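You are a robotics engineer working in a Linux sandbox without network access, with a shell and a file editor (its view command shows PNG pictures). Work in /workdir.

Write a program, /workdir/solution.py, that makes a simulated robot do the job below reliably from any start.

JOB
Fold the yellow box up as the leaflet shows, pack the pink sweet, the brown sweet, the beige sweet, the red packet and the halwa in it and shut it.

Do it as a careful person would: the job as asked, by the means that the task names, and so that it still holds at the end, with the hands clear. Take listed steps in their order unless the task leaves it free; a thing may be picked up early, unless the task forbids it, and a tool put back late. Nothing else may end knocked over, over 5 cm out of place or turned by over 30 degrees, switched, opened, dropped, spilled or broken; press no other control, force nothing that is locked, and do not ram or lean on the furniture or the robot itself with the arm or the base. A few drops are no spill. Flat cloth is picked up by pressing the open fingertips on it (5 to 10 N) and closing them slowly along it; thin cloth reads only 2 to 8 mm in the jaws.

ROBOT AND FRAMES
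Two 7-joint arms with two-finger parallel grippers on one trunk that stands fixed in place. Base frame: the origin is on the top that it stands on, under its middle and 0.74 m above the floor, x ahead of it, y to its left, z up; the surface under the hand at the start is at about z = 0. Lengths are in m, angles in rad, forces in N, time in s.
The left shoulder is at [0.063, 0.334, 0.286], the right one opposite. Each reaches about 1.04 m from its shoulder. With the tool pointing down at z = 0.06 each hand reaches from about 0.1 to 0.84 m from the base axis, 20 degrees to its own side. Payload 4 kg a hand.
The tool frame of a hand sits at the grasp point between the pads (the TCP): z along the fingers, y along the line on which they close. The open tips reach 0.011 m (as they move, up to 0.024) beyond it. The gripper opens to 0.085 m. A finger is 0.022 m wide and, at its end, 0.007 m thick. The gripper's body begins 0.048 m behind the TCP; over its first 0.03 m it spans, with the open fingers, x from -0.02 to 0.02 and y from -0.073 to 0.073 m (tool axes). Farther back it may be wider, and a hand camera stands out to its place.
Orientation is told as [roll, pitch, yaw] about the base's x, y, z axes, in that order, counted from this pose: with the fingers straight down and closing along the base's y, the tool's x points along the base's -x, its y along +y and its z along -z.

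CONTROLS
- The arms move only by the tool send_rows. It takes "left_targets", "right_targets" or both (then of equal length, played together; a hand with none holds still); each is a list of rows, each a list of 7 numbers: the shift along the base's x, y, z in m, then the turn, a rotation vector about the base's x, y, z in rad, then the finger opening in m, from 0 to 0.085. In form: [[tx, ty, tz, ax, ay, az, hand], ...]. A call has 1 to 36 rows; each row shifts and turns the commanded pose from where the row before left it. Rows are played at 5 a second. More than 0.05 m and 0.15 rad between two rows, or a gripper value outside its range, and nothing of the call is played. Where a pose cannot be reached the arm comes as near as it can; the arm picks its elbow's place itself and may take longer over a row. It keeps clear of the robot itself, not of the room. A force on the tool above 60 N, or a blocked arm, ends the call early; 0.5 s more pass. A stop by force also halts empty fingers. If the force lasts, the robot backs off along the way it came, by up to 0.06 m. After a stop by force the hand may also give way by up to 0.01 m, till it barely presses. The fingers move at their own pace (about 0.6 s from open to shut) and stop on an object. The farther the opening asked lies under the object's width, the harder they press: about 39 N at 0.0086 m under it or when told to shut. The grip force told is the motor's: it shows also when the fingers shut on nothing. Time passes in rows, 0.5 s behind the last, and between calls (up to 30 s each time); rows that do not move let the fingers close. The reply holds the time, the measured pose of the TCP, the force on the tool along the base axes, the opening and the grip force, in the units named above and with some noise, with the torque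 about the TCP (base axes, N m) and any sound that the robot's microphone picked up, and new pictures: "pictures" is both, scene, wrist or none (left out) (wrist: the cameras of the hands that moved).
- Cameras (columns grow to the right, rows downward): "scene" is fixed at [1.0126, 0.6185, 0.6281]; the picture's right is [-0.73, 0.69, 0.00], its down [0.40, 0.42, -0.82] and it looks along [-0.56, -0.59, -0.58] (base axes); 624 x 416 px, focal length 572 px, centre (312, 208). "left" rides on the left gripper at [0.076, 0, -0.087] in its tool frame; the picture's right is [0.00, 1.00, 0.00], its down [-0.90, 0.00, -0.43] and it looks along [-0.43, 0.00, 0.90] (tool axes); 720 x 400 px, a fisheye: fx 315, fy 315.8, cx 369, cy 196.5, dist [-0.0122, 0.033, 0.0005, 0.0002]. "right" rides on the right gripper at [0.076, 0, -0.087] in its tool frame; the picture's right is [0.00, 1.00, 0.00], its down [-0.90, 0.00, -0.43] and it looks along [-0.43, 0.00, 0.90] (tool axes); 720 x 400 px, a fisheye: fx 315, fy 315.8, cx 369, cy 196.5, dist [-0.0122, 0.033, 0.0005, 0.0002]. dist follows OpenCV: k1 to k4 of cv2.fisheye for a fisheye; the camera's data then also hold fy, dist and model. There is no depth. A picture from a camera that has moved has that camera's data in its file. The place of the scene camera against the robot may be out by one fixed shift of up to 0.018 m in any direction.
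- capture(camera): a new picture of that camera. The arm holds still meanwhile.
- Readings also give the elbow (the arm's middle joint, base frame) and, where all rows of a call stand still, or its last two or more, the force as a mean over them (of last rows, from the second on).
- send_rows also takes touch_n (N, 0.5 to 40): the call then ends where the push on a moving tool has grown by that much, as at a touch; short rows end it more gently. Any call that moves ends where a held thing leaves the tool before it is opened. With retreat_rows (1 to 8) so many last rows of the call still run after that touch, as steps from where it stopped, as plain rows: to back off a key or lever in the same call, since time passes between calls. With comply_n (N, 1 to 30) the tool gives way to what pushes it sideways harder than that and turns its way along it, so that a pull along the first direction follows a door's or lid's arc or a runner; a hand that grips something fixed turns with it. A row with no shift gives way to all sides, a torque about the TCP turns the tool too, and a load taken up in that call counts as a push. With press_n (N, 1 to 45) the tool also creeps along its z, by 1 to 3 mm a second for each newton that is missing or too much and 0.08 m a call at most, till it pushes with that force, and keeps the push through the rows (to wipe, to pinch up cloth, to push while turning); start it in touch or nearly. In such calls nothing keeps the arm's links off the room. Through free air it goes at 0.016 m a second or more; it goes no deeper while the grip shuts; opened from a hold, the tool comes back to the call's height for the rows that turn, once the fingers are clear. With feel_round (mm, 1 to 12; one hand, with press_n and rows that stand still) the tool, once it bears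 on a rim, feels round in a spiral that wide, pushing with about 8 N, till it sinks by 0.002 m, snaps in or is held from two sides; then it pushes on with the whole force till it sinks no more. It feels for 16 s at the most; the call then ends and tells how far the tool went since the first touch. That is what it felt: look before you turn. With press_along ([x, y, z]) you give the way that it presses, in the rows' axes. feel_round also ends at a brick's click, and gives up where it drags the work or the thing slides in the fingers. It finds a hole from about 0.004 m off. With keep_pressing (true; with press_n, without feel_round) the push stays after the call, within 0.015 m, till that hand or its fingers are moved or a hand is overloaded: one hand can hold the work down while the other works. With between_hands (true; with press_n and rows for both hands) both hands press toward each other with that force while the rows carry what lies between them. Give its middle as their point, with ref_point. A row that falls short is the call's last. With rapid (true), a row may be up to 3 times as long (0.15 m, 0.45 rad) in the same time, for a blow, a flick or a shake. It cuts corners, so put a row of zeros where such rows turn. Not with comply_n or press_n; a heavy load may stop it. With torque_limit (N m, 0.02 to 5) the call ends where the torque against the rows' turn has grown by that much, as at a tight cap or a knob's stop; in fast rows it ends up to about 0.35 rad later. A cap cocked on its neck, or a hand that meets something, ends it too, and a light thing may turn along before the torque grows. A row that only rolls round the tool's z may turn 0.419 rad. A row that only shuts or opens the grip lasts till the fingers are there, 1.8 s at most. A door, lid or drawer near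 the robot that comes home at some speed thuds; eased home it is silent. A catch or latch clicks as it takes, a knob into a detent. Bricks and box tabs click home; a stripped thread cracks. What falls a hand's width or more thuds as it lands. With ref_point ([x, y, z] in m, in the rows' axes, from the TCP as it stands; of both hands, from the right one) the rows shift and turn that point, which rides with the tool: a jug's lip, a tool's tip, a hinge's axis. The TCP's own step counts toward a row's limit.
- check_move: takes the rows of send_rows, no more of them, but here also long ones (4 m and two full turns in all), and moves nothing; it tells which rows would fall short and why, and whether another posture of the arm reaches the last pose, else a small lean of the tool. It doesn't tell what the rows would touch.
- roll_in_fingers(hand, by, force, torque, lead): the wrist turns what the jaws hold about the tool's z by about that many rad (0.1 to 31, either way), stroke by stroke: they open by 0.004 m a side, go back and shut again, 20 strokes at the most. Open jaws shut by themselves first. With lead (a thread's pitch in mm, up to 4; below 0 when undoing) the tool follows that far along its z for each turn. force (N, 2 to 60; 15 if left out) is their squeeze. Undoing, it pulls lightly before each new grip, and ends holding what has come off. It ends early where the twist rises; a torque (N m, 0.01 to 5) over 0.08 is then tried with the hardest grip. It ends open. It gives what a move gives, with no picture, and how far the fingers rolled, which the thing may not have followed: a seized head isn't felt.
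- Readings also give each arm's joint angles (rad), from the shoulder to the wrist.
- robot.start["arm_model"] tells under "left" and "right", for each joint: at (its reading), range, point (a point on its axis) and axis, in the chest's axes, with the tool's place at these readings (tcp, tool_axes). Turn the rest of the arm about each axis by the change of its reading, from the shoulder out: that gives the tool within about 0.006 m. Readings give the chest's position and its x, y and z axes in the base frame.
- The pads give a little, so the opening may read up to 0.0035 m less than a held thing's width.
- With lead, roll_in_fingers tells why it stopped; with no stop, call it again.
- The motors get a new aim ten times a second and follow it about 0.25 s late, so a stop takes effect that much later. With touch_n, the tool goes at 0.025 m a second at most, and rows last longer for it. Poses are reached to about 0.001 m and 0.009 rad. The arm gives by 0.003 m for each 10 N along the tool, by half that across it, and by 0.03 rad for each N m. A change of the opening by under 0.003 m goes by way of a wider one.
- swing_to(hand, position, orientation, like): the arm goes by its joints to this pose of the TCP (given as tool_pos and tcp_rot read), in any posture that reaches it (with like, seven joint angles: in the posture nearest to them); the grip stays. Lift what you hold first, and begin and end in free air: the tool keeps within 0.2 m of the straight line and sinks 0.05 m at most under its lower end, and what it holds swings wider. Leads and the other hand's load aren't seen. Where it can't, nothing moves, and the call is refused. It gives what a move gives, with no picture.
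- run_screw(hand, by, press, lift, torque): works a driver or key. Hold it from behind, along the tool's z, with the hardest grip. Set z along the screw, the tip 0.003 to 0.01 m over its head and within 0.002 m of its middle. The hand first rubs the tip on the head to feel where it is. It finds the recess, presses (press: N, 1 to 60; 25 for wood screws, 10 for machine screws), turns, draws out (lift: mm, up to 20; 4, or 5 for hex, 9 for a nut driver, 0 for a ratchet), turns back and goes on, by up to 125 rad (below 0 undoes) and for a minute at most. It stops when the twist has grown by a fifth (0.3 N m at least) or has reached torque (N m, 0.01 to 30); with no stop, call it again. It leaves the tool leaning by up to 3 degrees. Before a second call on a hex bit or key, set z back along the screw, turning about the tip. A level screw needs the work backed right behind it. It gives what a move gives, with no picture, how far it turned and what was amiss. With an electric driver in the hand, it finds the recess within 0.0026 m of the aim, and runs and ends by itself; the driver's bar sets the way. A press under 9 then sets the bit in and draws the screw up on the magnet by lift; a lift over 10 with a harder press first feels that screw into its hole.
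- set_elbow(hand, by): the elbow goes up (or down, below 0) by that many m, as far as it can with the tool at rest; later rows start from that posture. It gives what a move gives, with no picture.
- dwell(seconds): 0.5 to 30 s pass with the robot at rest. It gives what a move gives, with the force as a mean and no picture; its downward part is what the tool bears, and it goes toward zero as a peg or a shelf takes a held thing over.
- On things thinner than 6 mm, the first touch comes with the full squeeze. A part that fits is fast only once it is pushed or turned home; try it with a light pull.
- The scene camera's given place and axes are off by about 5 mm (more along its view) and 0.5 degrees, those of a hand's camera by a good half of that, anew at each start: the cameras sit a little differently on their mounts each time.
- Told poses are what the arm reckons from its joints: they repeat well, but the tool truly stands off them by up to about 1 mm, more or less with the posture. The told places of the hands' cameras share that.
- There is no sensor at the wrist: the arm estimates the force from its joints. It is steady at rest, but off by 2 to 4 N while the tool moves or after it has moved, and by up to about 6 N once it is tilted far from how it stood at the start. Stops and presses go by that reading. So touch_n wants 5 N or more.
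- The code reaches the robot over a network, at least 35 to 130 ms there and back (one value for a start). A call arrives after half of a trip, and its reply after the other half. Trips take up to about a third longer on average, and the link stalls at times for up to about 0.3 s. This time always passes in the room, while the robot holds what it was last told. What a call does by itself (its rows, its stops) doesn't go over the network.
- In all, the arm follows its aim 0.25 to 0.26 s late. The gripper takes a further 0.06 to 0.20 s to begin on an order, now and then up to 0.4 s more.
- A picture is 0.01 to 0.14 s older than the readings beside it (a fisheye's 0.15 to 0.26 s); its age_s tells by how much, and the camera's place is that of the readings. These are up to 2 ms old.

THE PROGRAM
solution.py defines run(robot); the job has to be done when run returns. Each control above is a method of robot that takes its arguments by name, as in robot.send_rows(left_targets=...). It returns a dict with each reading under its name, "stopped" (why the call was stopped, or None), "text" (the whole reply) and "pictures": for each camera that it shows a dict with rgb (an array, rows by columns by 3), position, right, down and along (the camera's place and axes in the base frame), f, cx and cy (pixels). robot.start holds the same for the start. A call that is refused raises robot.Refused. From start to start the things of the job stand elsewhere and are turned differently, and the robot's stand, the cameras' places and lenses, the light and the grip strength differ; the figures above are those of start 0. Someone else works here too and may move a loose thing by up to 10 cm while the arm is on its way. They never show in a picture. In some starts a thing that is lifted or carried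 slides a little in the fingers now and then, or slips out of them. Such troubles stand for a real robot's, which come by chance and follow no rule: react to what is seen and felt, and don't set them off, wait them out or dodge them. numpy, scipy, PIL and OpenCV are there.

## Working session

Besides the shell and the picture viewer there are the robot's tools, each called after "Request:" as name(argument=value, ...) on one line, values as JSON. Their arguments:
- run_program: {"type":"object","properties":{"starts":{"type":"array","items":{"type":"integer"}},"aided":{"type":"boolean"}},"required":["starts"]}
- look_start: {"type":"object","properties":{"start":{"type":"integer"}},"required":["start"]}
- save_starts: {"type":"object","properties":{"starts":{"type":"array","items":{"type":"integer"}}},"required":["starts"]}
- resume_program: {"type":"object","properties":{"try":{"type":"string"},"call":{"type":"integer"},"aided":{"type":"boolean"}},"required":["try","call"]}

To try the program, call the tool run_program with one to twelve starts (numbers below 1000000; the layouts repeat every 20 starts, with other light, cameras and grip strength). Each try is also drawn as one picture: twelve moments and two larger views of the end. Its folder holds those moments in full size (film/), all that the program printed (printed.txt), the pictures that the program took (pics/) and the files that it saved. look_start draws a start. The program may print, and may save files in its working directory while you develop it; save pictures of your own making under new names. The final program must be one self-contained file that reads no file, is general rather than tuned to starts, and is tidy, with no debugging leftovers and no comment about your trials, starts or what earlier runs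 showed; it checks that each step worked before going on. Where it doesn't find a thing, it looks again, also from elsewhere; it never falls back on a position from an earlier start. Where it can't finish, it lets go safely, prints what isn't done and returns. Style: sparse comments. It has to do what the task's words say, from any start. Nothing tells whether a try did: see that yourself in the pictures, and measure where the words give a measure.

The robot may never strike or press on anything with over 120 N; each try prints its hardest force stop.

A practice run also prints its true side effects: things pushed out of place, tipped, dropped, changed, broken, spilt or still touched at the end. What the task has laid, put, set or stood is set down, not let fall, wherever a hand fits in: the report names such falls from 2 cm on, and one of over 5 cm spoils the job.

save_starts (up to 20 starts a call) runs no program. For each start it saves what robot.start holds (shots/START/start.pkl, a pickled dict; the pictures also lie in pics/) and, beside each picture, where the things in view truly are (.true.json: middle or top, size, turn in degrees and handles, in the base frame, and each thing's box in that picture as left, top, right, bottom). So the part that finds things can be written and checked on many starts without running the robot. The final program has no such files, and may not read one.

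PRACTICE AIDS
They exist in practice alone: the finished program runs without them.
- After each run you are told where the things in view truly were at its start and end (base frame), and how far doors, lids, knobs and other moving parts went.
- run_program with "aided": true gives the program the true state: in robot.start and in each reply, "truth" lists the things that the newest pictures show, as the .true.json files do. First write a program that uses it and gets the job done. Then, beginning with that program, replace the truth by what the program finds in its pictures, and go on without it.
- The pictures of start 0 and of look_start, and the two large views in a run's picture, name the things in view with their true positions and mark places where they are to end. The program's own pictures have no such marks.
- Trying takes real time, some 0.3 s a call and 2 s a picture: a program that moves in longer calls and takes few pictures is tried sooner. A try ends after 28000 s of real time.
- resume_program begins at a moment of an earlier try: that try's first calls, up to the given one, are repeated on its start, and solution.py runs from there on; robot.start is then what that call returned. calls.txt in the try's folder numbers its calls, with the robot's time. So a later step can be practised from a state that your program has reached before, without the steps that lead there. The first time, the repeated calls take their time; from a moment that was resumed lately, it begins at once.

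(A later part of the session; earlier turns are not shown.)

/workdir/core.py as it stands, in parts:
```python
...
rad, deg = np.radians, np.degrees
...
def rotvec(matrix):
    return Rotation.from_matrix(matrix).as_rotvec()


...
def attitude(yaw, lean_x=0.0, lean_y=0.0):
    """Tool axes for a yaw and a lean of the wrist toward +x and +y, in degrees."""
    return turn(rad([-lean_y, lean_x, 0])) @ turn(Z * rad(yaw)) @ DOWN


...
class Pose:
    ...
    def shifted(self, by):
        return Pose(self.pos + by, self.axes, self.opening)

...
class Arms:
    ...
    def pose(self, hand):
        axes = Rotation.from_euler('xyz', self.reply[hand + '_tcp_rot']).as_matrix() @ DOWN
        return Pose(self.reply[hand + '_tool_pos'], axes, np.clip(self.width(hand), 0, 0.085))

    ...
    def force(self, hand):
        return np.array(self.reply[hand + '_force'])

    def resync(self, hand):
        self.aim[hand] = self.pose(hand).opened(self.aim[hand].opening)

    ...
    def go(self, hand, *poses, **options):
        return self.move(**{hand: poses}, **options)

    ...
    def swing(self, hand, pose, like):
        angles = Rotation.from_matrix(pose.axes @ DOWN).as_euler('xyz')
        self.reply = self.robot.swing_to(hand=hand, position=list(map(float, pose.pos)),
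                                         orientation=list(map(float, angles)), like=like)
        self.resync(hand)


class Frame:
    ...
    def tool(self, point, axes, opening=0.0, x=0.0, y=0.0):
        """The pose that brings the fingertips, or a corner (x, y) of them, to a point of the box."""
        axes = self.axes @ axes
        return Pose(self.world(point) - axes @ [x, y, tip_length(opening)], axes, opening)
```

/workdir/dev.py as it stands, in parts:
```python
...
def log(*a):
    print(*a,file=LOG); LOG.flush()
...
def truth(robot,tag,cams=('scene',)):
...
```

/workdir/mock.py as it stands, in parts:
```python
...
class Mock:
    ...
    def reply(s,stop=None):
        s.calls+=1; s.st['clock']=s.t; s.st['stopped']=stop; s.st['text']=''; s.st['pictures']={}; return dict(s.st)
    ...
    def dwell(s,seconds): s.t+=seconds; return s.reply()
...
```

```bash
cd /workdir; cat runs/007_start3/log.txt | sed -E 's/ [a-z]*=-?0\b//g'| cut -c1-220; grep "^#" runs/007_start17/log.txt | sed -E 's/ [a-z]*=-?0\b//g'
```

```text
# start [0.54, -0.046, 0.002] 171.0 0
  8.4 r tip[  27 -100  175] e2/0 F[1 0 0] w0.0 
   q [0.36, 0.38, 0.26, 1.583, -0.103, 1.192, -1.653] [0.733, 0.654, 0.675, 1.408, -0.421, 1.227, -0.019]
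  11.2 l tip[ 0 50  9] e0/0 F[ 0 -1  2] w0.0 
  12.6 l tip[ 1 50  8] e2/1 F[-12   7  37] w0.0 
   q [0.232, 0.939, -0.117, 1.51, -0.67, 0.737, -1.19] [0.733, 0.653, 0.674, 1.41, -0.419, 1.225, -0.017]
  14.9 r tip[165 -28   2] e2/0 F[1 0 0] w0.0 
  16.1 r tip[165 -29   0] e3/0 F[ 1 -2  3] w0.0 
  17.4 r tip[161 -28   0] e14/0 F[-1 -2  3] w0.0 stopped in row 4 (right hand): the force on the tool changed by as much as was asked; the commanded pose now lies on the row's line, as far along as t
  18.4 r tip[156 -28   0] e5/1 F[ 8 -1  2] w0.0 
  20.1 r tip[154 -31  12] e4/0 F[14 -1 -2] w0.0 
  21.9 r tip[141 -31  35] e4/0 F[13 -3  5] w0.0 
# lifted [0.54, -0.047, 0.002] 170.0 0 ls=46
  22.9 r tip[157 -24  29] e11/1 F[ 1 -1  0] w0.0 
# released [0.54, -0.047, 0.002] 170.0 0 ls=18
  25.5 r tip[104 -29  27] e9/0 F[ 8  0 -2] w0.0 
# at 90 [0.54, -0.047, 0.002] 170.0 0 ls=100
  26.4 r tip[102 -29  31] e9/1 F[ 8 -1 -2] w0.0 
# over 92 [0.54, -0.047, 0.002] 170.0 0 ls=102
  27.6 r tip[129 -28  30] e11/1 F[1 0 0] w0.0 
# rest [0.54, -0.047, 0.002] 170.0 0 ls=65
  29.6 r tip[ 94 -28  31] e8/1 F[ 5 -1  0] w0.0 
# over 105 [0.54, -0.047, 0.002] 170.0 0 ls=117
  31.0 r tip[129 -28  29] e11/1 F[ 1 -1  0] w0.0 
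# rest [0.54, -0.047, 0.002] 170.0 0 ls=65
  33.2 r tip[ 86 -28  29] e8/1 F[ 6 -1  1] w0.0 
# over 118 [0.54, -0.047, 0.002] 170.0 0 ls=130
  34.9 r tip[129 -28  30] e10/1 F[ 0 -1 -1] w0.0 
# rest [0.54, -0.047, 0.002] 170.0 0 ls=65
   q [0.23, 0.941, -0.122, 1.511, -0.674, 0.73, -1.182] [0.593, 1.103, 0.609, 0.958, -0.579, 1.246, -0.244]
  37.9 r tip[-172  -28    1] e9/1 F[ 0 -1  9] w0.0 
  39.0 r tip[-172  -28    1] e9/1 F[1 0 1] w0.0 stopped in row 3 (right hand): the force on the tool changed by as much as was asked; the commanded pose now lies on the row's line, as far along as t
  39.8 r tip[-172  -28    1] e0/0 F[1 1 1] w0.0 
  42.2 r tip[-156  -28    1] e1/0 F[1 0 0] w0.0 
  43.1 r tip[-152  -29    1] e5/1 F[-8 -2  2] w0.0 
  44.9 r tip[-144  -31   11] e7/1 F[-12  -3  -2] w0.0 
  46.6 r tip[-108  -27   24] e25/1 F[0 0 0] w0.0 
# lifted [0.552, -0.049, 0.002] 172.0 0 ls=64
  48.0 r tip[-179  -25   24] e1/0 F[ 2  0 -1] w0.0 
# released [0.552, -0.049, 0.002] 172.0 0 ls=64
  50.6 r tip[-109  -30   34] e0/0 F[ 2 -1  0] w0.0 
# at 90 [0.552, -0.049, 0.002] 172.0 0 ls=64
  51.8 r tip[-92 -30  35] e1/0 F[2 0 1] w0.0 
# over 118 [0.552, -0.049, 0.002] 172.0 0 ls=64
  53.5 r tip[-137  -30   37] e1/0 F[1 1 0] w0.0 
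# rest [0.552, -0.049, 0.002] 172.0 0 ls=64
   q [0.225, 0.944, -0.127, 1.506, -0.682, 0.707, -1.171] [1.054, 0.71, 0.604, 1.862, -0.571, 0.747, -0.276]
  57.1 r tip[-111 -121   81] e1/0 F[ 1 -1  1] w0.0 
  60.6 r tip[-56 -74  23] e1/0 F[ 1 -1 -1] w0.0 
# ear over 118 [0.552, -0.049, 0.002] 172.0 0 ls=64
  62.2 r tip[ -67 -107   72] e1/1 F[ 1 -1  0] w0.0 
# ear rest [0.552, -0.049, 0.002] 172.0 0 ls=64
  66.6 r tip[ 58 -87  29] e15/1 F[ -6 -18  16] w0.0 
# ear over 118 [0.553, -0.049, 0.001] 172.0 0 lfe=-2 ls=135
  68.0 r tip[  65 -107   71] e1/0 F[1 0 0] w0.0 
# ear rest [0.553, -0.049, 0.002] 172.0 0 lbe=2 lfe=-1 ls=72
  70.0 l tip[ -1 120  52] e28/0 F[ 1 -2  2] w0.0 
  72.4 r tip[  0 -41   9] e1/0 F[ 1 -2  0] w0.0 
  73.7 r tip[  0 -40   8] e2/1 F[-11 -10  38] w0.0 
   q [0.648, 0.859, 0.332, 1.34, -0.293, 0.995, -1.698] [0.557, 0.925, 0.639, 1.798, -1.403, 1.026, -0.768]
  77.7 l tip[-53  83   3] e20/1 F[-2  9 17] w0.0 
# ear over 112 [0.552, -0.034, 0.001] 173.0 0 lbe=1 ls=72 rbe=1
  79.2 l tip[-66  96  44] e27/0 F[0 1 1] w0.0 
# ear rest [0.552, -0.034, 0.001] 173.0 0 lbe=1 ls=72 rbe=1
  83.6 l tip[61 85  3] e21/1 F[ 2  9 12] w0.0 
# ear over 112 [0.551, -0.033, 0.001] 174.0 0 lbe=1 lfe=-1 ls=24 rbe=1
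  85.0 l tip[ 72 108  44] e28/0 F[1 1 0] w0.0 
# ear rest [0.552, -0.033, 0.001] 174.0 0 lbe=1 lfe=-1 ls=24 rbe=1
  87.0 l tip[  0 203   0] e3/0 F[-15   4  46] w0.0 
  88.2 l tip[ -1 203   0] e2/0 F[0 0 6] w0.0 stopped in row 3 (left hand): TOUCH
  89.0 l tip[ -1 203   0] e0/0 F[0 0 5] w0.0 
  90.2 l tip[  0 199   0] e12/0 F[ 2 -2  4] w0.0 stopped in row 3 (left hand): TOUCH
  91.2 l tip[ -1 194   1] e6/0 F[1 2 4] w0.0 
  92.9 l tip[ -1 189  29] e2/0 F[0 7 0] w0.0 
  94.7 l tip[ -1 157  70] e6/1 F[ 1  1 -1] w0.0 
# lifted [0.552, -0.033, 0.001] 174.0 0 fw=3 iw=-2 lbe=1 ls=24 rbe=1 wt=2
  95.7 l tip[  0 205  71] e1/0 F[1 0 1] w0.0 
# released [0.552, -0.033, 0.001] 174.0 0 fw=3 iw=-2 lbe=1 ls=24 rbe=1 wt=2
  98.6 l tip[ 0 95 87] e1/0 F[1 1 1] w0.0 
# front up [0.552, -0.033, 0.001] 174.0 0 fw=3 iw=-1 lbe=1 ls=24 rbe=1 wt=3
  99.7 l tip[  0 170  79] e1/0 F[ 2 -2  2] w0.0 
# front rest [0.552, -0.033, 0.001] 174.0 0 fw=3 iw=-1 lbe=1 ls=24 rbe=1 wt=3
   q [0.562, 0.77, 0.361, 1.435, -0.304, 0.997, -1.595] [0.553, 0.927, 0.634, 1.798, -1.414, 1.021, -0.757]
374.1298031806946
# start [0.597, -0.001, 0.002] 173.0 0
# lifted [0.598, -0.002, 0.002] 173.0 0
# released [0.599, -0.002, 0.002] 173.0 0
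# at 90 [0.599, -0.002, 0.002] 173.0 0
# over 118 [0.599, -0.002, 0.002] 173.0 0
# rest [0.599, -0.002, 0.002] 173.0 0
# lifted [0.6, -0.003, 0.002] 173.0 0
# released [0.6, -0.003, 0.002] 173.0 0
# at 90 [0.6, -0.003, 0.002] 173.0 0 rs=1
# over 115 [0.6, -0.003, 0.002] 173.0 0 rs=1
# rest [0.601, -0.003, 0.002] 173.0 0 rs=1
# ear over 110 [0.601, -0.003, 0.002] 173.0 0 rs=1
# ear rest [0.601, -0.003, 0.002] 173.0 0 rs=1
# ear over 110 [0.601, -0.003, 0.002] 173.0 0 rs=1
# ear rest [0.601, -0.003, 0.002] 173.0 0 rs=1
# ear over 105 [0.603, 0.011, 0.001] 173.0 0 rbe=1
# ear rest [0.603, 0.011, 0.001] 173.0 0 rbe=1
# ear over 105 [0.603, 0.011, 0.001] 173.0 0 rbe=1
# ear rest [0.603, 0.011, 0.001] 173.0 0 rbe=1
# lifted [0.603, 0.011, 0.001] 173.0 0 fw=3 iw=-2 rbe=1 wt=-1
# released [0.603, 0.011, 0.001] 173.0 0 fw=3 iw=-2 rbe=1 wt=-1
# front up [0.604, 0.011, 0.001] 173.0 0 fw=4 iw=-1 rbe=1 wt=-1
# front rest [0.604, 0.011, 0.001] 173.0 0 fw=4 iw=-1 rbe=1 wt=-1
```

```bash
cd /workdir; sed -n 1,30p runs/007_start3/calls.txt | tr '\n' ';'; echo; head -14 runs/007_start17/log.txt | cut -c1-120
cp exp.py exp_007.py
cat > exp.py <<'EOF'
import pickle
HX,HY,H,HZ=0.0965,0.0815,0.048,0.0015
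def run(robot):
    arms=Arms(robot); box=truth(robot,'start')
    if robot.start['clock']>1:
        arms.go('right',arms.aim['right'].shifted(Z*0.04)); arms.resync('right'); truth(robot,'free')
        axes=attitude(-180)
        for over,wait in ((140,0),(140,5),(155,0),(168,0),(178,0),(178,5)):
            ps=[box.tool([0.135,-0.03,0.07],axes,x=-0.011),box.tool([0.135,-0.03,0.035],axes,x=-0.011)]
            for a in rad([*np.arange(60,over,12),over]):
                r=0.038; ps.append(box.tool([HX+r*np.cos(a)+0.0015*np.sin(a),-0.03,HZ+r*np.sin(a)-0.0015*np.cos(a)],axes,x=-0.011))
            arms.go('right',*ps)
            if wait: robot.dwell(seconds=wait)
            truth(robot,'over %d'%over)
            arms.go('right',*ps[::-1][1:]); truth(robot,'rest')
        robot.dwell(seconds=20); truth(robot,'later')
        return
    D=[]
    arms.swing('left',Pose([0.5,0.25,0.25],attitude(-90),0),[0.2,0.5,0,1.5,0,1.2,-1.2])
    arms.go('right',Pose([0.55,-0.15,0.2],attitude(-180),0))
    for hand,pt,axes in (('left',(0,0.05,0.008),attitude(-90,0,30)),('right',(-0.175,-0.03,0),attitude(-180)),('right',(0.08,-0.03,0.003),attitude(-180))):
        p=box.tool(pt,axes)
        arms.go(hand,p.shifted(Z*0.1),p.shifted(Z*0.01),p.shifted(Z*0.002))
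        for d in ([0,0,2],[0,0,-4],[0,0,-10],[0,0,-16],[-4,0,-16],[-8,0,-16],[-8,4,-16],[-8,-4,-16],[0,0,-16],[0,0,-4],[6,0,-4],[14,0,-4],[14,0,5]):
            arms.go(hand,*[p.shifted(np.array(d)/1000)]*3)
            m=arms.pose(hand); a=arms.aim[hand]
            D.append((hand,a.pos,a.axes,m.pos,m.axes,arms.force(hand),arms.reply[hand+'_wrist_torque'],arms.reply[hand+'_joint angles']))
            log('d',d,((m.pos-a.pos)*1000).round(1),rotvec(m.axes@a.axes.T).round(3),arms.force(hand))
        arms.go(hand,p.shifted(Z*0.1),*([Pose([0.5,0.25,0.25],attitude(-90),0)] if hand=='left' else []))
    pickle.dump(D,open('cal.pkl','wb'))
EOF
cat core.py dev.py exp.py > solution.py; python3 mock.py 3
```

```text
1 0.1 s capture;2 2.9 s swing_to;3 8.4 s send_rows;4 11.2 s send_rows;5 12.6 s send_rows;6 14.9 s send_rows;7 16.1 s send_rows;8 17.4 s send_rows;9 18.4 s send_rows;10 20.1 s send_rows;11 21.9 s send_rows;12 21.9 s capture;13 22.9 s send_rows;14 23.0 s capture;15 25.5 s send_rows;16 25.6 s capture;17 26.4 s send_rows;18 26.4 s capture;19 27.6 s send_rows;20 27.6 s capture;21 29.6 s send_rows;22 29.7 s capture;23 31.0 s send_rows;24 31.1 s capture;25 33.2 s send_rows;26 33.3 s capture;27 34.9 s send_rows;28 34.9 s capture;29 37.9 s send_rows;30 39.0 s send_rows;
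# start [0.597, -0.001, 0.002] 173.0 0 bw=-0 fw=-0 rbe=0 rfe=-0 rlw=0 rs=0 wt=-0
  8.7 r tip[ -27 -153  177] e2/0 F[ 1  0 -1] w0.0 
   q [0.358, 0.38, 0.258, 1.581, -0.101, 1.192, -1.653] [0.75, 0.656, 0.702, 1.407, -0.429, 1.23, -0.012]
  11.5 l tip[ 0 50  9] e1/0 F[ 0 -1  1] w0.0 
  12.9 l tip[ 1 50  8] e2/1 F[-12   5  35] w0.0 
   q [0.155, 0.997, -0.077, 1.36, -0.641, 0.855, -1.192] [0.75, 0.656, 0.702, 1.408, -0.428, 1.23, -0.012]
  16.5 r tip[145 -42  76] e77/1 F[0 1 1] w0.0 right hand out of reach, approached as far as the arm can: row 8 (row 8: j
  17.8 r tip[145 -42  71] e77/1 F[-1  0  1] w0.0 
  20.1 r tip[128 -42  71] e76/1 F[-1  0  0] w0.0 
  21.1 r tip[117 -42  72] e81/1 F[ 0  0 -1] w0.0 
  22.9 r tip[ 88 -42  82] e27/0 F[ 2  0 -1] w0.0 
  24.7 r tip[ 52 -43  85] e29/0 F[-1  0  0] w0.0 
# lifted [0.598, -0.002, 0.002] 173.0 0 bw=0 fw=0 iw=-0 lbe=0 lfe=0 ls=0 rfe=0 rs=0 wt=-0
  27.2 r tip[136 -32  86] e28/0 F[1 0 2] w0.0 right hand out of reach, approached as far as the arm can: row 4 (row 4: j
ok: t=70 calls=47 pics=1
```

```bash
cd /workdir; ls; cat core.py; cat dev.py; cat exp.py
```

```text
core.py
dev.py
exp.py
exp_007.py
lib0.py
mock.py
pics
runs
shots
solution.py
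start0
tools.py
v
import numpy as np
from scipy.spatial.transform import Rotation

rad, deg = np.radians, np.degrees
X, Y, Z = np.eye(3)
DOWN = np.diag([-1.0, 1.0, -1.0])
HANDS = ('left', 'right')
TIP = 0.0238
YAW_MID = rad(-145)


def turn(vec):
    return Rotation.from_rotvec(vec).as_matrix()


def rotvec(matrix):
    return Rotation.from_matrix(matrix).as_rotvec()


def wrap(angle, mid=0.0):
    return (angle - mid + np.pi) % (2 * np.pi) - np.pi + mid


def unit(v):
    return np.asarray(v, float) / np.linalg.norm(v)


def attitude(yaw, lean_x=0.0, lean_y=0.0):
    """Tool axes for a yaw and a lean of the wrist toward +x and +y, in degrees."""
    return turn(rad([-lean_y, lean_x, 0])) @ turn(Z * rad(yaw)) @ DOWN


def split(axes):
    """Tilt (a rotation vector) and yaw of the tool, the yaw within the wrist's range."""
    side = np.cross(-Z, axes[:, 2])
    tilt = side / max(np.linalg.norm(side), 1e-9) * np.arccos(np.clip(-axes[2, 2], -1, 1))
    flat = turn(-tilt) @ axes
    return tilt, wrap(np.arctan2(-flat[0, 1], flat[1, 1]), YAW_MID)


def tip_length(opening):
    return np.interp(opening, [0, 0.02, 0.04, 0.06, 0.085], [TIP, 0.0234, 0.0216, 0.0182, 0.011])


class Pose:
    def __init__(self, pos, axes, opening):
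        self.pos, self.axes, self.opening = np.array(pos, float), axes, float(opening)

    def shifted(self, by):
        return Pose(self.pos + by, self.axes, self.opening)

    def opened(self, opening):
        return Pose(self.pos, self.axes, opening)

    def at_height(self, z):
        return Pose([self.pos[0], self.pos[1], z], self.axes, self.opening)

    def tip(self, x=0.0, y=0.0):
        return self.pos + self.axes @ [x, y, tip_length(self.opening)]


def between(a, b, step=0.04, swing=0.13):
    (tilt_a, yaw_a), (tilt_b, yaw_b) = split(a.axes), split(b.axes)
    angle = np.hypot(np.linalg.norm(tilt_b - tilt_a), yaw_b - yaw_a)
    n = int(max(1, np.ceil(np.linalg.norm(b.pos - a.pos) / step), np.ceil(angle / swing)))
    while True:
        poses = [Pose(a.pos + t * (b.pos - a.pos),
                      turn(tilt_a + t * (tilt_b - tilt_a)) @ turn(Z * (yaw_a + t * (yaw_b - yaw_a))) @ DOWN,
                      a.opening + t * (b.opening - a.opening)) for t in np.arange(1, n + 1) / n]
        if all(np.linalg.norm(rotvec(q.axes @ p.axes.T)) < 0.148 for p, q in zip([a] + poses, poses)):
            return poses
        n += 1


class Arms:
    def __init__(self, robot):
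        self.robot, self.reply, self.aim, self.sounds = robot, robot.start, {}, []
        for hand in HANDS:
            self.aim[hand] = self.pose(hand)

    def pose(self, hand):
        axes = Rotation.from_euler('xyz', self.reply[hand + '_tcp_rot']).as_matrix() @ DOWN
        return Pose(self.reply[hand + '_tool_pos'], axes, np.clip(self.width(hand), 0, 0.085))

    def width(self, hand):
        return self.reply[hand + '_grip_width']

    def force(self, hand):
        return np.array(self.reply[hand + '_force'])

    def resync(self, hand):
        self.aim[hand] = self.pose(hand).opened(self.aim[hand].opening)

    def path(self, hand, poses, step=0.04):
        rows, last = [], self.aim[hand]
        for pose in poses:
            rows += between(last, pose, step)
            last = pose
        return rows

    def move(self, step=0.04, left=None, right=None, **options):
        """Takes each hand through its poses; gives the reason if the motion was stopped."""
        paths = {h: self.path(h, p, step) for h, p in zip(HANDS, (left, right)) if p}
        count = max(map(len, paths.values()))
        for first in range(0, count, 36):
            targets = {}
            for hand, poses in paths.items():
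                rows = targets[hand + '_targets'] = []
                for i in range(first, min(count, first + 36)):
                    a, b = self.aim[hand], poses[min(i, len(poses) - 1)]
                    rows.append([*map(float, b.pos - a.pos), *map(float, rotvec(b.axes @ a.axes.T)), b.opening])
                    self.aim[hand] = b
            self.reply = self.robot.send_rows(**targets, **options)
            trace(self, paths, options)
            if self.reply['stopped'] or 'press_n' in options:
                for hand in paths:
                    self.resync(hand)
            if self.reply['stopped']:
                return self.reply['stopped']

    def go(self, hand, *poses, **options):
        return self.move(**{hand: poses}, **options)

    def press(self, hand, newtons, along, poses=None, **options):
        return self.go(hand, *(poses or [self.aim[hand]] * 4), press_n=newtons,
                       press_along=list(map(float, along)), **options)

    def swing(self, hand, pose, like):
        angles = Rotation.from_matrix(pose.axes @ DOWN).as_euler('xyz')
        self.reply = self.robot.swing_to(hand=hand, position=list(map(float, pose.pos)),
                                         orientation=list(map(float, angles)), like=like)
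        self.resync(hand)


class Frame:
    """Where the box is: x toward the far side, y toward the front wall, origin under the floor's middle."""

    def __init__(self, x, y, yaw):
        self.origin, self.yaw = np.array([x, y, 0.0]), yaw
        self.axes = turn(Z * yaw)

    def world(self, point):
        return self.origin + np.asarray(point, float) @ self.axes.T

    def local(self, point):
        return (np.asarray(point, float) - self.origin) @ self.axes

    def tool(self, point, axes, opening=0.0, x=0.0, y=0.0):
        """The pose that brings the fingertips, or a corner (x, y) of them, to a point of the box."""
        axes = self.axes @ axes
        return Pose(self.world(point) - axes @ [x, y, tip_length(opening)], axes, opening)
import time, sys, re
LOG=open('log.txt','w'); T0=time.time()
np.set_printoptions(precision=4,suppress=True,linewidth=200)
def log(*a):
    print(*a,file=LOG); LOG.flush()
VERB=[True]; CUR={}
def trace(arms,paths,options):
    r=arms.reply; s=''
    for h in paths:
        m=arms.pose(h); a=arms.aim[h]; B=CUR.get('box') or Frame(0,0,0)
        s+=' %s tip%s e%.0f/%.0f F%s w%.1f'%(h[0],(B.local(m.tip())*1000).round().astype(int),np.linalg.norm(m.pos-a.pos)*1000,deg(np.linalg.norm(rotvec(m.axes@a.axes.T))),(arms.force(h)@B.axes).round().astype(int),arms.width(h)*1000)
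    extra=[l for l in r['text'].split('\n') if not re.match(r'(left_|right_|chest|clock|left joints allow|right joints allow)',l)]
    log('  %.1f%s'%(r['clock'],s),' | '.join(e[:150] for e in extra).replace('the force on the tool changed by as much as was asked; the commanded pose now lies on the row\'s line, as far along as th','TOUCH'))
TRUTH={}
def truth(robot,tag,cams=('scene',)):
    seen={}
    for cam in cams:
        o=robot.capture(camera=cam)
        for t in o.get('truth',[]): TRUTH[t['name']]=t; seen[t['name']]=t
    b=TRUTH['yellow box']
    ab=lambda n:''.join(w[0] for w in n[11:].split()) if n[11:]!='lid' else 'lid'
    log('#',tag,b['centre'],b['yaw'],b['tilt'],' '.join('%s=%.0f'%(ab(n),t['now']) for n,t in sorted(seen.items()) if 'now' in t))
    return true_frame()
def true_frame():
    b=TRUTH['yellow box']; yaw=rad(b['yaw']+180); c=np.array(b['centre'])
    if 'yellow box inside' in TRUTH and b['size'][2]>0.01: pass
    CUR['box']=Frame(c[0],c[1],wrap(yaw)); return CUR['box']
def joints(arms):
    log('   q',arms.reply['left_joint angles'],arms.reply['right_joint angles'])
def layout(robot):
    b=[t for t in robot.start['truth'] if t['name']=='yellow box'][0]
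    return int(np.argmin(np.linalg.norm(np.array(LAYOUTS)-b['centre'][:2],axis=1)))
LAYOUTS=[[0.544, -0.019], [0.553, -0.084], [0.575, 0.099], [0.54, -0.046], [0.536, -0.065], [0.546, -0.129], [0.54, -0.089], [0.607, -0.142], [0.551, 0.004], [0.543, -0.017], [0.576, -0.124], [0.6, 0.009], [0.612, 0.002], [0.564, 0.013], [0.546, 0.046], [0.582, -0.095], [0.567, -0.145], [0.597, -0.001], [0.568, -0.037], [0.608, -0.094]]
import pickle
HX,HY,H,HZ=0.0965,0.0815,0.048,0.0015
def run(robot):
    arms=Arms(robot); box=truth(robot,'start')
    if robot.start['clock']>1:
        arms.go('right',arms.aim['right'].shifted(Z*0.04)); arms.resync('right'); truth(robot,'free')
        axes=attitude(-180)
        for over,wait in ((140,0),(140,5),(155,0),(168,0),(178,0),(178,5)):
            ps=[box.tool([0.135,-0.03,0.07],axes,x=-0.011),box.tool([0.135,-0.03,0.035],axes,x=-0.011)]
            for a in rad([*np.arange(60,over,12),over]):
                r=0.038; ps.append(box.tool([HX+r*np.cos(a)+0.0015*np.sin(a),-0.03,HZ+r*np.sin(a)-0.0015*np.cos(a)],axes,x=-0.011))
            arms.go('right',*ps)
            if wait: robot.dwell(seconds=wait)
            truth(robot,'over %d'%over)
            arms.go('right',*ps[::-1][1:]); truth(robot,'rest')
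        robot.dwell(seconds=20); truth(robot,'later')
        return
    D=[]
    arms.swing('left',Pose([0.5,0.25,0.25],attitude(-90),0),[0.2,0.5,0,1.5,0,1.2,-1.2])
    arms.go('right',Pose([0.55,-0.15,0.2],attitude(-180),0))
    for hand,pt,axes in (('left',(0,0.05,0.008),attitude(-90,0,30)),('right',(-0.175,-0.03,0),attitude(-180)),('right',(0.08,-0.03,0.003),attitude(-180))):
        p=box.tool(pt,axes)
        arms.go(hand,p.shifted(Z*0.1),p.shifted(Z*0.01),p.shifted(Z*0.002))
        for d in ([0,0,2],[0,0,-4],[0,0,-10],[0,0,-16],[-4,0,-16],[-8,0,-16],[-8,4,-16],[-8,-4,-16],[0,0,-16],[0,0,-4],[6,0,-4],[14,0,-4],[14,0,5]):
            arms.go(hand,*[p.shifted(np.array(d)/1000)]*3)
            m=arms.pose(hand); a=arms.aim[hand]
            D.append((hand,a.pos,a.axes,m.pos,m.axes,arms.force(hand),arms.reply[hand+'_wrist_torque'],arms.reply[hand+'_joint angles']))
            log('d',d,((m.pos-a.pos)*1000).round(1),rotvec(m.axes@a.axes.T).round(3),arms.force(hand))
        arms.go(hand,p.shifted(Z*0.1),*([Pose([0.5,0.25,0.25],attitude(-90),0)] if hand=='left' else []))
    pickle.dump(D,open('cal.pkl','wb'))
```

```bash
cd /workdir; cat exp_007.py; cat tools.py; cat mock.py; ls runs runs/007_start3
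```

```text
HX,HY,H,HZ=0.0965,0.0815,0.048,0.0015
def hold(arms,hand,box,point,axes,force=40,also=None):
    low=box.tool([*point,0.003],axes)
    drop=min(low.tip(x,y)[2] for x in(-.011,.011) for y in(-.007,.007))-0.003
    low=low.shifted(-Z*drop)
    arms.move(**{hand:[arms.aim[hand].at_height(max(arms.aim[hand].pos[2],0.11)),low.shifted(Z*0.08),low.shifted(Z*0.012),low.shifted(Z*0.001)]},**(also or {}))
    arms.press(hand,force,-Z,keep_pressing=True)
def lift_edge(arms,hand,box,hinge,out,radius,axes,force,top):
    hinge,out=np.array(hinge),np.array(out)
    cx=-0.011*np.sign(axes[:,0]@out)
    at=lambda r,a:box.tool(hinge+r*(out*np.cos(rad(a))+Z*np.sin(rad(a)))-Z*HZ,axes,x=cx)
    start=at(radius+0.008,0)
    arms.go(hand,arms.aim[hand].at_height(max(arms.aim[hand].pos[2],0.09)),start.shifted(Z*0.065),start.shifted(Z*0.012),start.shifted(Z*0.003))
    if arms.go(hand,start.shifted(-Z*0.002),step=0.002,touch_n=5): arms.go(hand,arms.aim[hand].shifted(Z*0.0002))
    o=box.axes@out
    arms.go(hand,arms.aim[hand].shifted(-o*0.016),step=0.002,touch_n=5)
    arms.press(hand,force,-o,[arms.aim[hand]]*2)
    for a0,a1 in ((0,top*0.4),(top*0.4,top)):
        base=arms.aim[hand]
        poses=[base.shifted(at(radius,a).pos-at(radius,a0).pos) for a in np.linspace(a0,a1,7)[1:]]
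        m=rad((a0+a1)/2)
        arms.press(hand,force,-o*np.cos(m)-Z*np.sin(m),poses)
    truth(arms.robot,'lifted')
    arms.go(hand,arms.aim[hand].shifted(o*0.008+Z*0.004),at(radius+0.01,0).at_height(arms.aim[hand].pos[2]))
def sweep(arms,hand,box,hinge,out,radius,axes,a0,a1,below):
    hinge,out=np.array(hinge),np.array(out)
    cx=-0.011*np.sign(axes[:,0]@out)
    poses=[box.tool(hinge+out*(radius+0.008)+Z*max(0.001,radius*np.sin(rad(a0))-0.025),axes,x=cx)]
    for a in np.arange(a0,min(a1,90)+1,10):
        poses.append(box.tool(hinge+out*(radius*np.cos(rad(a))+0.0015)+Z*max(0.001,radius*np.sin(rad(a))-below),axes,x=cx))
    arms.go(hand,*poses)
def raise_side(arms,box,s,overs):
    robot=arms.robot
    axes=attitude(-180)
    lift_edge(arms,'right',box,[s*HX,-0.03,HZ],s*X,H,axes,14,45)
    box=truth(robot,'released')
    sweep(arms,'right',box,[s*HX,-0.03,HZ],s*X,H,axes,10,90,0.016)
    truth(robot,'at 90')
    for over in overs:
        a=rad(over); r=0.036
        arms.go('right',box.tool([s*(HX+r*np.cos(a)+0.0015*np.sin(a)),-0.03,HZ+r*np.sin(a)-0.0015*np.cos(a)],axes,x=-0.011*s),step=0.006)
        truth(robot,'over %d'%over)
        arms.go('right',box.tool([s*(HX+0.03),-0.03,0.036],axes,x=-0.011*s),step=0.01)
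        box=truth(robot,'rest')
    return box
def fold_ear(arms,hand,box,sx,sy,over,axes):
    hinge=np.array([sx*HX,0.079 if sy>0 else -0.078,0.022])
    poses=[]
    for a in [-15,*np.arange(0,over,12),over,over-25,over-50]:
        along=sy*Y*np.cos(rad(a))-sx*X*np.sin(rad(a)); normal=sx*X*np.cos(rad(a))+sy*Y*np.sin(rad(a))
        reach=abs(normal@axes[:,0])*0.011+abs(normal@axes[:,1])*0.008
        poses.append(box.tool(hinge+along*0.038+normal*(reach+0.0015),axes))
    arms.go(hand,arms.aim[hand].at_height(0.095),poses[0].at_height(0.095),*poses[:-2])
    truth(arms.robot,'ear over %d'%over)
    arms.go(hand,*poses[-2:],poses[-1].at_height(0.095))
    return truth(arms.robot,'ear rest')
def run(robot):
    arms=Arms(robot); V={3:0,17:1,14:2}[layout(robot)]
    box=truth(robot,'start')
    arms.swing('left',Pose([0.5,0.25,0.25],attitude(-90),0),[0.2,0.5,0,1.5,0,1.2,-1.2])
    arms.go('right',Pose([0.55,-0.15,0.2],attitude(-180),0)); joints(arms)
    hold(arms,'left',box,(0,0.05),attitude(-90,0,30)); joints(arms)
    box=raise_side(arms,box,1,[[92,105,118],[118],[112]][V]); joints(arms)
    box=raise_side(arms,box,-1,[[118],[115],[121]][V]); joints(arms)
    arms.go('right',arms.aim['right'].at_height(0.1),box.tool([-0.11,-0.12,0.08],attitude(-270)))
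    box=fold_ear(arms,'right',box,-1,-1,[118,110,125][V],attitude(-270))
    box=fold_ear(arms,'right',box,1,-1,[118,110,125][V],attitude(-270))
    arms.go('left',arms.aim['left'].shifted(Z*0.005),box.tool([0,0.12,0.08],attitude(-90)))
    hold(arms,'right',box,(0,-0.04),attitude(-270,0,-30)); joints(arms)
    box=fold_ear(arms,'left',box,-1,1,[112,105,118][V],attitude(-90))
    box=fold_ear(arms,'left',box,1,1,[112,105,118][V],attitude(-90))
    axes=attitude(-90)
    lift_edge(arms,'left',box,[0,HY,HZ],Y,0.1015,axes,8,45)
    box=truth(robot,'released',('scene','left'))
    sweep(arms,'left',box,[0,HY,HZ],Y,0.1015,axes,10,90,0.016)
    truth(robot,'front up',('scene','right'))
    arms.go('left',box.tool([0,0.17,0.08],axes))
    truth(robot,'front rest',('scene','right')); joints(arms)
    log(time.time()-T0)
import numpy as np, cv2, json, glob, pickle
def load(path):
    c=json.load(open(path.replace('.png','.json')))
    c={k:(np.array(v) if isinstance(v,list) else v) for k,v in c.items()}
    c['rgb']=cv2.imread(path)[:,:,::-1].copy()
    return c
def project(c,P):
    d=np.asarray(P,float)-c['position']
    x,y,z=d@c['right'],d@c['down'],d@c['along']
    if c.get('model')=='fisheye':
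        r=np.hypot(x,y)+1e-12; t=np.arctan2(r,z); k=c['dist']
        td=t*(1+k[0]*t**2+k[1]*t**4+k[2]*t**6+k[3]*t**8)
        return np.stack([c['cx']+c['f']*td*x/r,c['cy']+c['fy']*td*y/r],-1)
    return np.stack([c['cx']+c['f']*x/z,c['cy']+c['f']*y/z],-1)
def ortho(c,o,psi,xr,yr,z,res):
    xs=np.arange(xr[0],xr[1],res); ys=np.arange(yr[0],yr[1],res)
    Y,X=np.meshgrid(ys,xs)
    P=np.stack([o[0]+X*np.cos(psi)-Y*np.sin(psi),o[1]+X*np.sin(psi)+Y*np.cos(psi),X*0+z],-1)
    uv=project(c,P).astype(np.float32)
    return cv2.remap(c['rgb'],uv[...,0],uv[...,1],cv2.INTER_CUBIC)
def grid(im,xr,yr,res,step=0.02):
    im=im.copy()
    for x in np.arange(np.ceil(xr[0]/step)*step,xr[1],step):
        r=int(round((x-xr[0])/res)); im[r,::4]=(0,0,255); cv2.putText(im,'%d'%round(x*1000),(0,r),0,0.4,(255,255,255))
    for y in np.arange(np.ceil(yr[0]/step)*step,yr[1],step):
        r=int(round((y-yr[0])/res)); im[::4,min(r,im.shape[1]-1)]=(0,0,255); cv2.putText(im,'%d'%round(y*1000),(r,10),0,0.4,(255,255,255))
    return im
def save(n,im): cv2.imwrite(n,im[:,:,::-1])
import sys, pickle, json, numpy as np, runpy, os
from scipy.spatial.transform import Rotation as R
class Refused(Exception): pass
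class Mock:
    Refused=Refused
    def __init__(s,n):
        s.start=pickle.load(open(f'/workdir/shots/{n}/start.pkl','rb'))
        s.start['truth']=sum([json.load(open(f'/workdir/shots/{n}/pics/000_{c}.true.json'))['things'] for c in ('scene',)],[])
        s.st=dict(s.start); s.t=0; s.calls=0; s.pics=0; s.track=[]
    def reply(s,stop=None):
        s.calls+=1; s.st['clock']=s.t; s.st['stopped']=stop; s.st['text']=''; s.st['pictures']={}; return dict(s.st)
    def send_rows(s,left_targets=None,right_targets=None,**k):
        if left_targets and right_targets: assert len(left_targets)==len(right_targets)
        n=len(left_targets or right_targets); assert 1<=n<=36
        for i in range(n):
            for h,rows in (('left',left_targets),('right',right_targets)):
                if not rows: continue
                r=rows[i]; json.dumps(r)
                assert np.linalg.norm(r[:3])<=0.05 and np.linalg.norm(r[3:6])<=0.15 and 0<=r[6]<=0.085,r
                s.st[h+'_tool_pos']=list(np.add(s.st[h+'_tool_pos'],r[:3]))
                s.st[h+'_tcp_rot']=list((R.from_rotvec(r[3:6])*R.from_euler('xyz',s.st[h+'_tcp_rot'])).as_euler('xyz'))
                s.st[h+'_grip_width']=r[6]
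            s.track.append((s.calls,{h:(s.st[h+'_tool_pos'],s.st[h+'_tcp_rot'],s.st[h+'_grip_width']) for h in('left','right')}))
        json.dumps(k); s.t+=0.2*n+0.6
        return s.reply('the force on the tool changed' if 'touch_n' in k else None)
    def swing_to(s,hand,position,orientation,like=None):
        s.st[hand+'_tool_pos']=position; s.st[hand+'_tcp_rot']=orientation; s.t+=4; return s.reply()
    def dwell(s,seconds): s.t+=seconds; return s.reply()
    def set_elbow(s,hand,by): return s.reply()
    def check_move(s,**k): return {'text':''}
    def capture(s,camera):
        s.pics+=1; return {'pictures':{camera:s.start['pictures'][camera]},'truth':s.start['truth'],'text':'','stopped':None}
if __name__=='__main__':
    os.makedirs('/tmp/m',exist_ok=True); os.chdir('/tmp/m')
    m=Mock(int(sys.argv[1])); runpy.run_path('/workdir/solution.py')['run'](m); print('ok: t=%.0f calls=%d pics=%d'%(m.t,m.calls,m.pics))
    pickle.dump(m.track,open('/tmp/m/track.pkl','wb'))
runs:
002_start0
003_start0
004_start0
004_start4
005_start0
005_start10
005_start4
005_start6
006_start17
006_start3
007_start17
007_start3

runs/007_start3:
calls.txt
film
film.png
log.txt
pics
printed.txt
solution.py
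```

Request:
run_program(starts=[3], aided=true)

```text
start 3: the program ran to its end; ended at 67 s after 48 calls; force stops 0; side effects: none; picture: runs/008_start3/film.png
truly, at the start (base frame, m): yellow box middle [0.54, -0.046, 0.002], turned 171.0 degrees; sweet middle [0.517, 0.307, 0.014], turned 154.0 degrees; yellow box inside top [0.54, -0.047, 0.003], turned 171.0 degrees; sweet middle [0.432, 0.348, 0.014], turned 154.0 degrees; sweet middle [0.347, 0.39, 0.013], turned 154.0 degrees; red packet middle [0.426, 0.443, 0.014], turned 154.0 degrees; halwa middle [0.516, 0.399, 0.015], turned 64.0 degrees; sweet box leaflet middle [0.196, -0.007, 0.133], turned 89.0 degrees; yellow box right side middle [0.421, -0.026, 0.002], turned to 0.0 degrees (shut 90.0, open 0.0); yellow box right front ear middle [0.439, 0.08, 0.002], turned to -0.0 degrees (shut 90.0, open 0.0); yellow box right back ear middle [0.404, -0.13, 0.002], turned to 0.0 degrees (shut 90.0, open 0.0); yellow box front wall middle [0.558, 0.059, 0.002], turned to -0.0 degrees (shut 90.0, open 0.0); yellow box back wall middle [0.523, -0.15, 0.002], turned to -0.0 degrees (shut 90.0, open 0.0); yellow box wall top middle [0.562, 0.086, 0.002], turned to -0.0 degrees (shut 90.0, open 0.0); yellow box right lid wing middle [0.397, -0.234, 0.002], turned to 0.0 degrees (shut 90.0, open 0.0); sweet tray middle [0.453, 0.385, 0.005], turned 64.0 degrees
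truly, at the end (base frame, m): yellow box middle [0.558, -0.046, 0.002], turned 169.0 degrees; sweet middle [0.517, 0.307, 0.014], turned 154.0 degrees; yellow box inside top [0.557, -0.047, 0.003], turned 169.0 degrees; sweet middle [0.432, 0.348, 0.014], turned 154.0 degrees; sweet middle [0.347, 0.39, 0.013], turned 154.0 degrees; red packet middle [0.426, 0.443, 0.014], turned 154.0 degrees; halwa middle [0.516, 0.399, 0.015], turned 64.0 degrees; yellow box left side middle [0.676, -0.068, 0.002], turned to 0.1 degrees (shut 90.0, open 0.0); yellow box left back ear middle [0.657, -0.171, 0.002], turned to 0.1 degrees (shut 90.0, open 0.0); yellow box back wall middle [0.538, -0.15, 0.002], turned to 0.0 degrees (shut 90.0, open 0.0); yellow box left front ear middle [0.696, 0.038, 0.002], turned to 0.0 degrees (shut 90.0, open 0.0); yellow box front wall middle [0.577, 0.058, 0.002], turned to 0.1 degrees (shut 90.0, open 0.0); yellow box wall top middle [0.582, 0.085, 0.002], turned to 0.0 degrees (shut 90.0, open 0.0); yellow box left lid wing middle [0.628, -0.272, 0.002], turned to 0.0 degrees (shut 90.0, open 0.0); yellow box right side middle [0.439, -0.024, 0.002], turned to 0.1 degrees (shut 90.0, open 0.0); yellow box lid middle [0.52, -0.249, 0.002], turned to -0.0 degrees (shut 90.0, open 0.0)
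truly, parts that move: yellow box right side turns from 90 (shut) to 0 (open) degrees: 0 at the start, 0 to 0.1 on the way, 0.1 at the end; yellow box right front ear turns from 90 (shut) to 0 (open) degrees: -0 at the start, -0 to -0 on the way, 0 at the end; yellow box right back ear turns from 90 (shut) to 0 (open) degrees: 0 at the start, 0 to 0.2 on the way, 0.2 at the end; yellow box front wall turns from 90 (shut) to 0 (open) degrees: -0 at the start, -0 to 0.1 on the way, 0.1 at the end; yellow box back wall turns from 90 (shut) to 0 (open) degrees: -0 at the start, -0 to 0.1 on the way, 0 at the end; yellow box wall top turns from 90 (shut) to 0 (open) degrees: -0 at the start, -0 to -0 on the way, 0 at the end; yellow box right lid wing turns from 90 (shut) to 0 (open) degrees: 0 at the start, 0 to 0 on the way, 0 at the end; yellow box inner wall turns from 90 (shut) to 0 (open) degrees: -0 at the start, -0 to -0 on the way, -0 at the end
```

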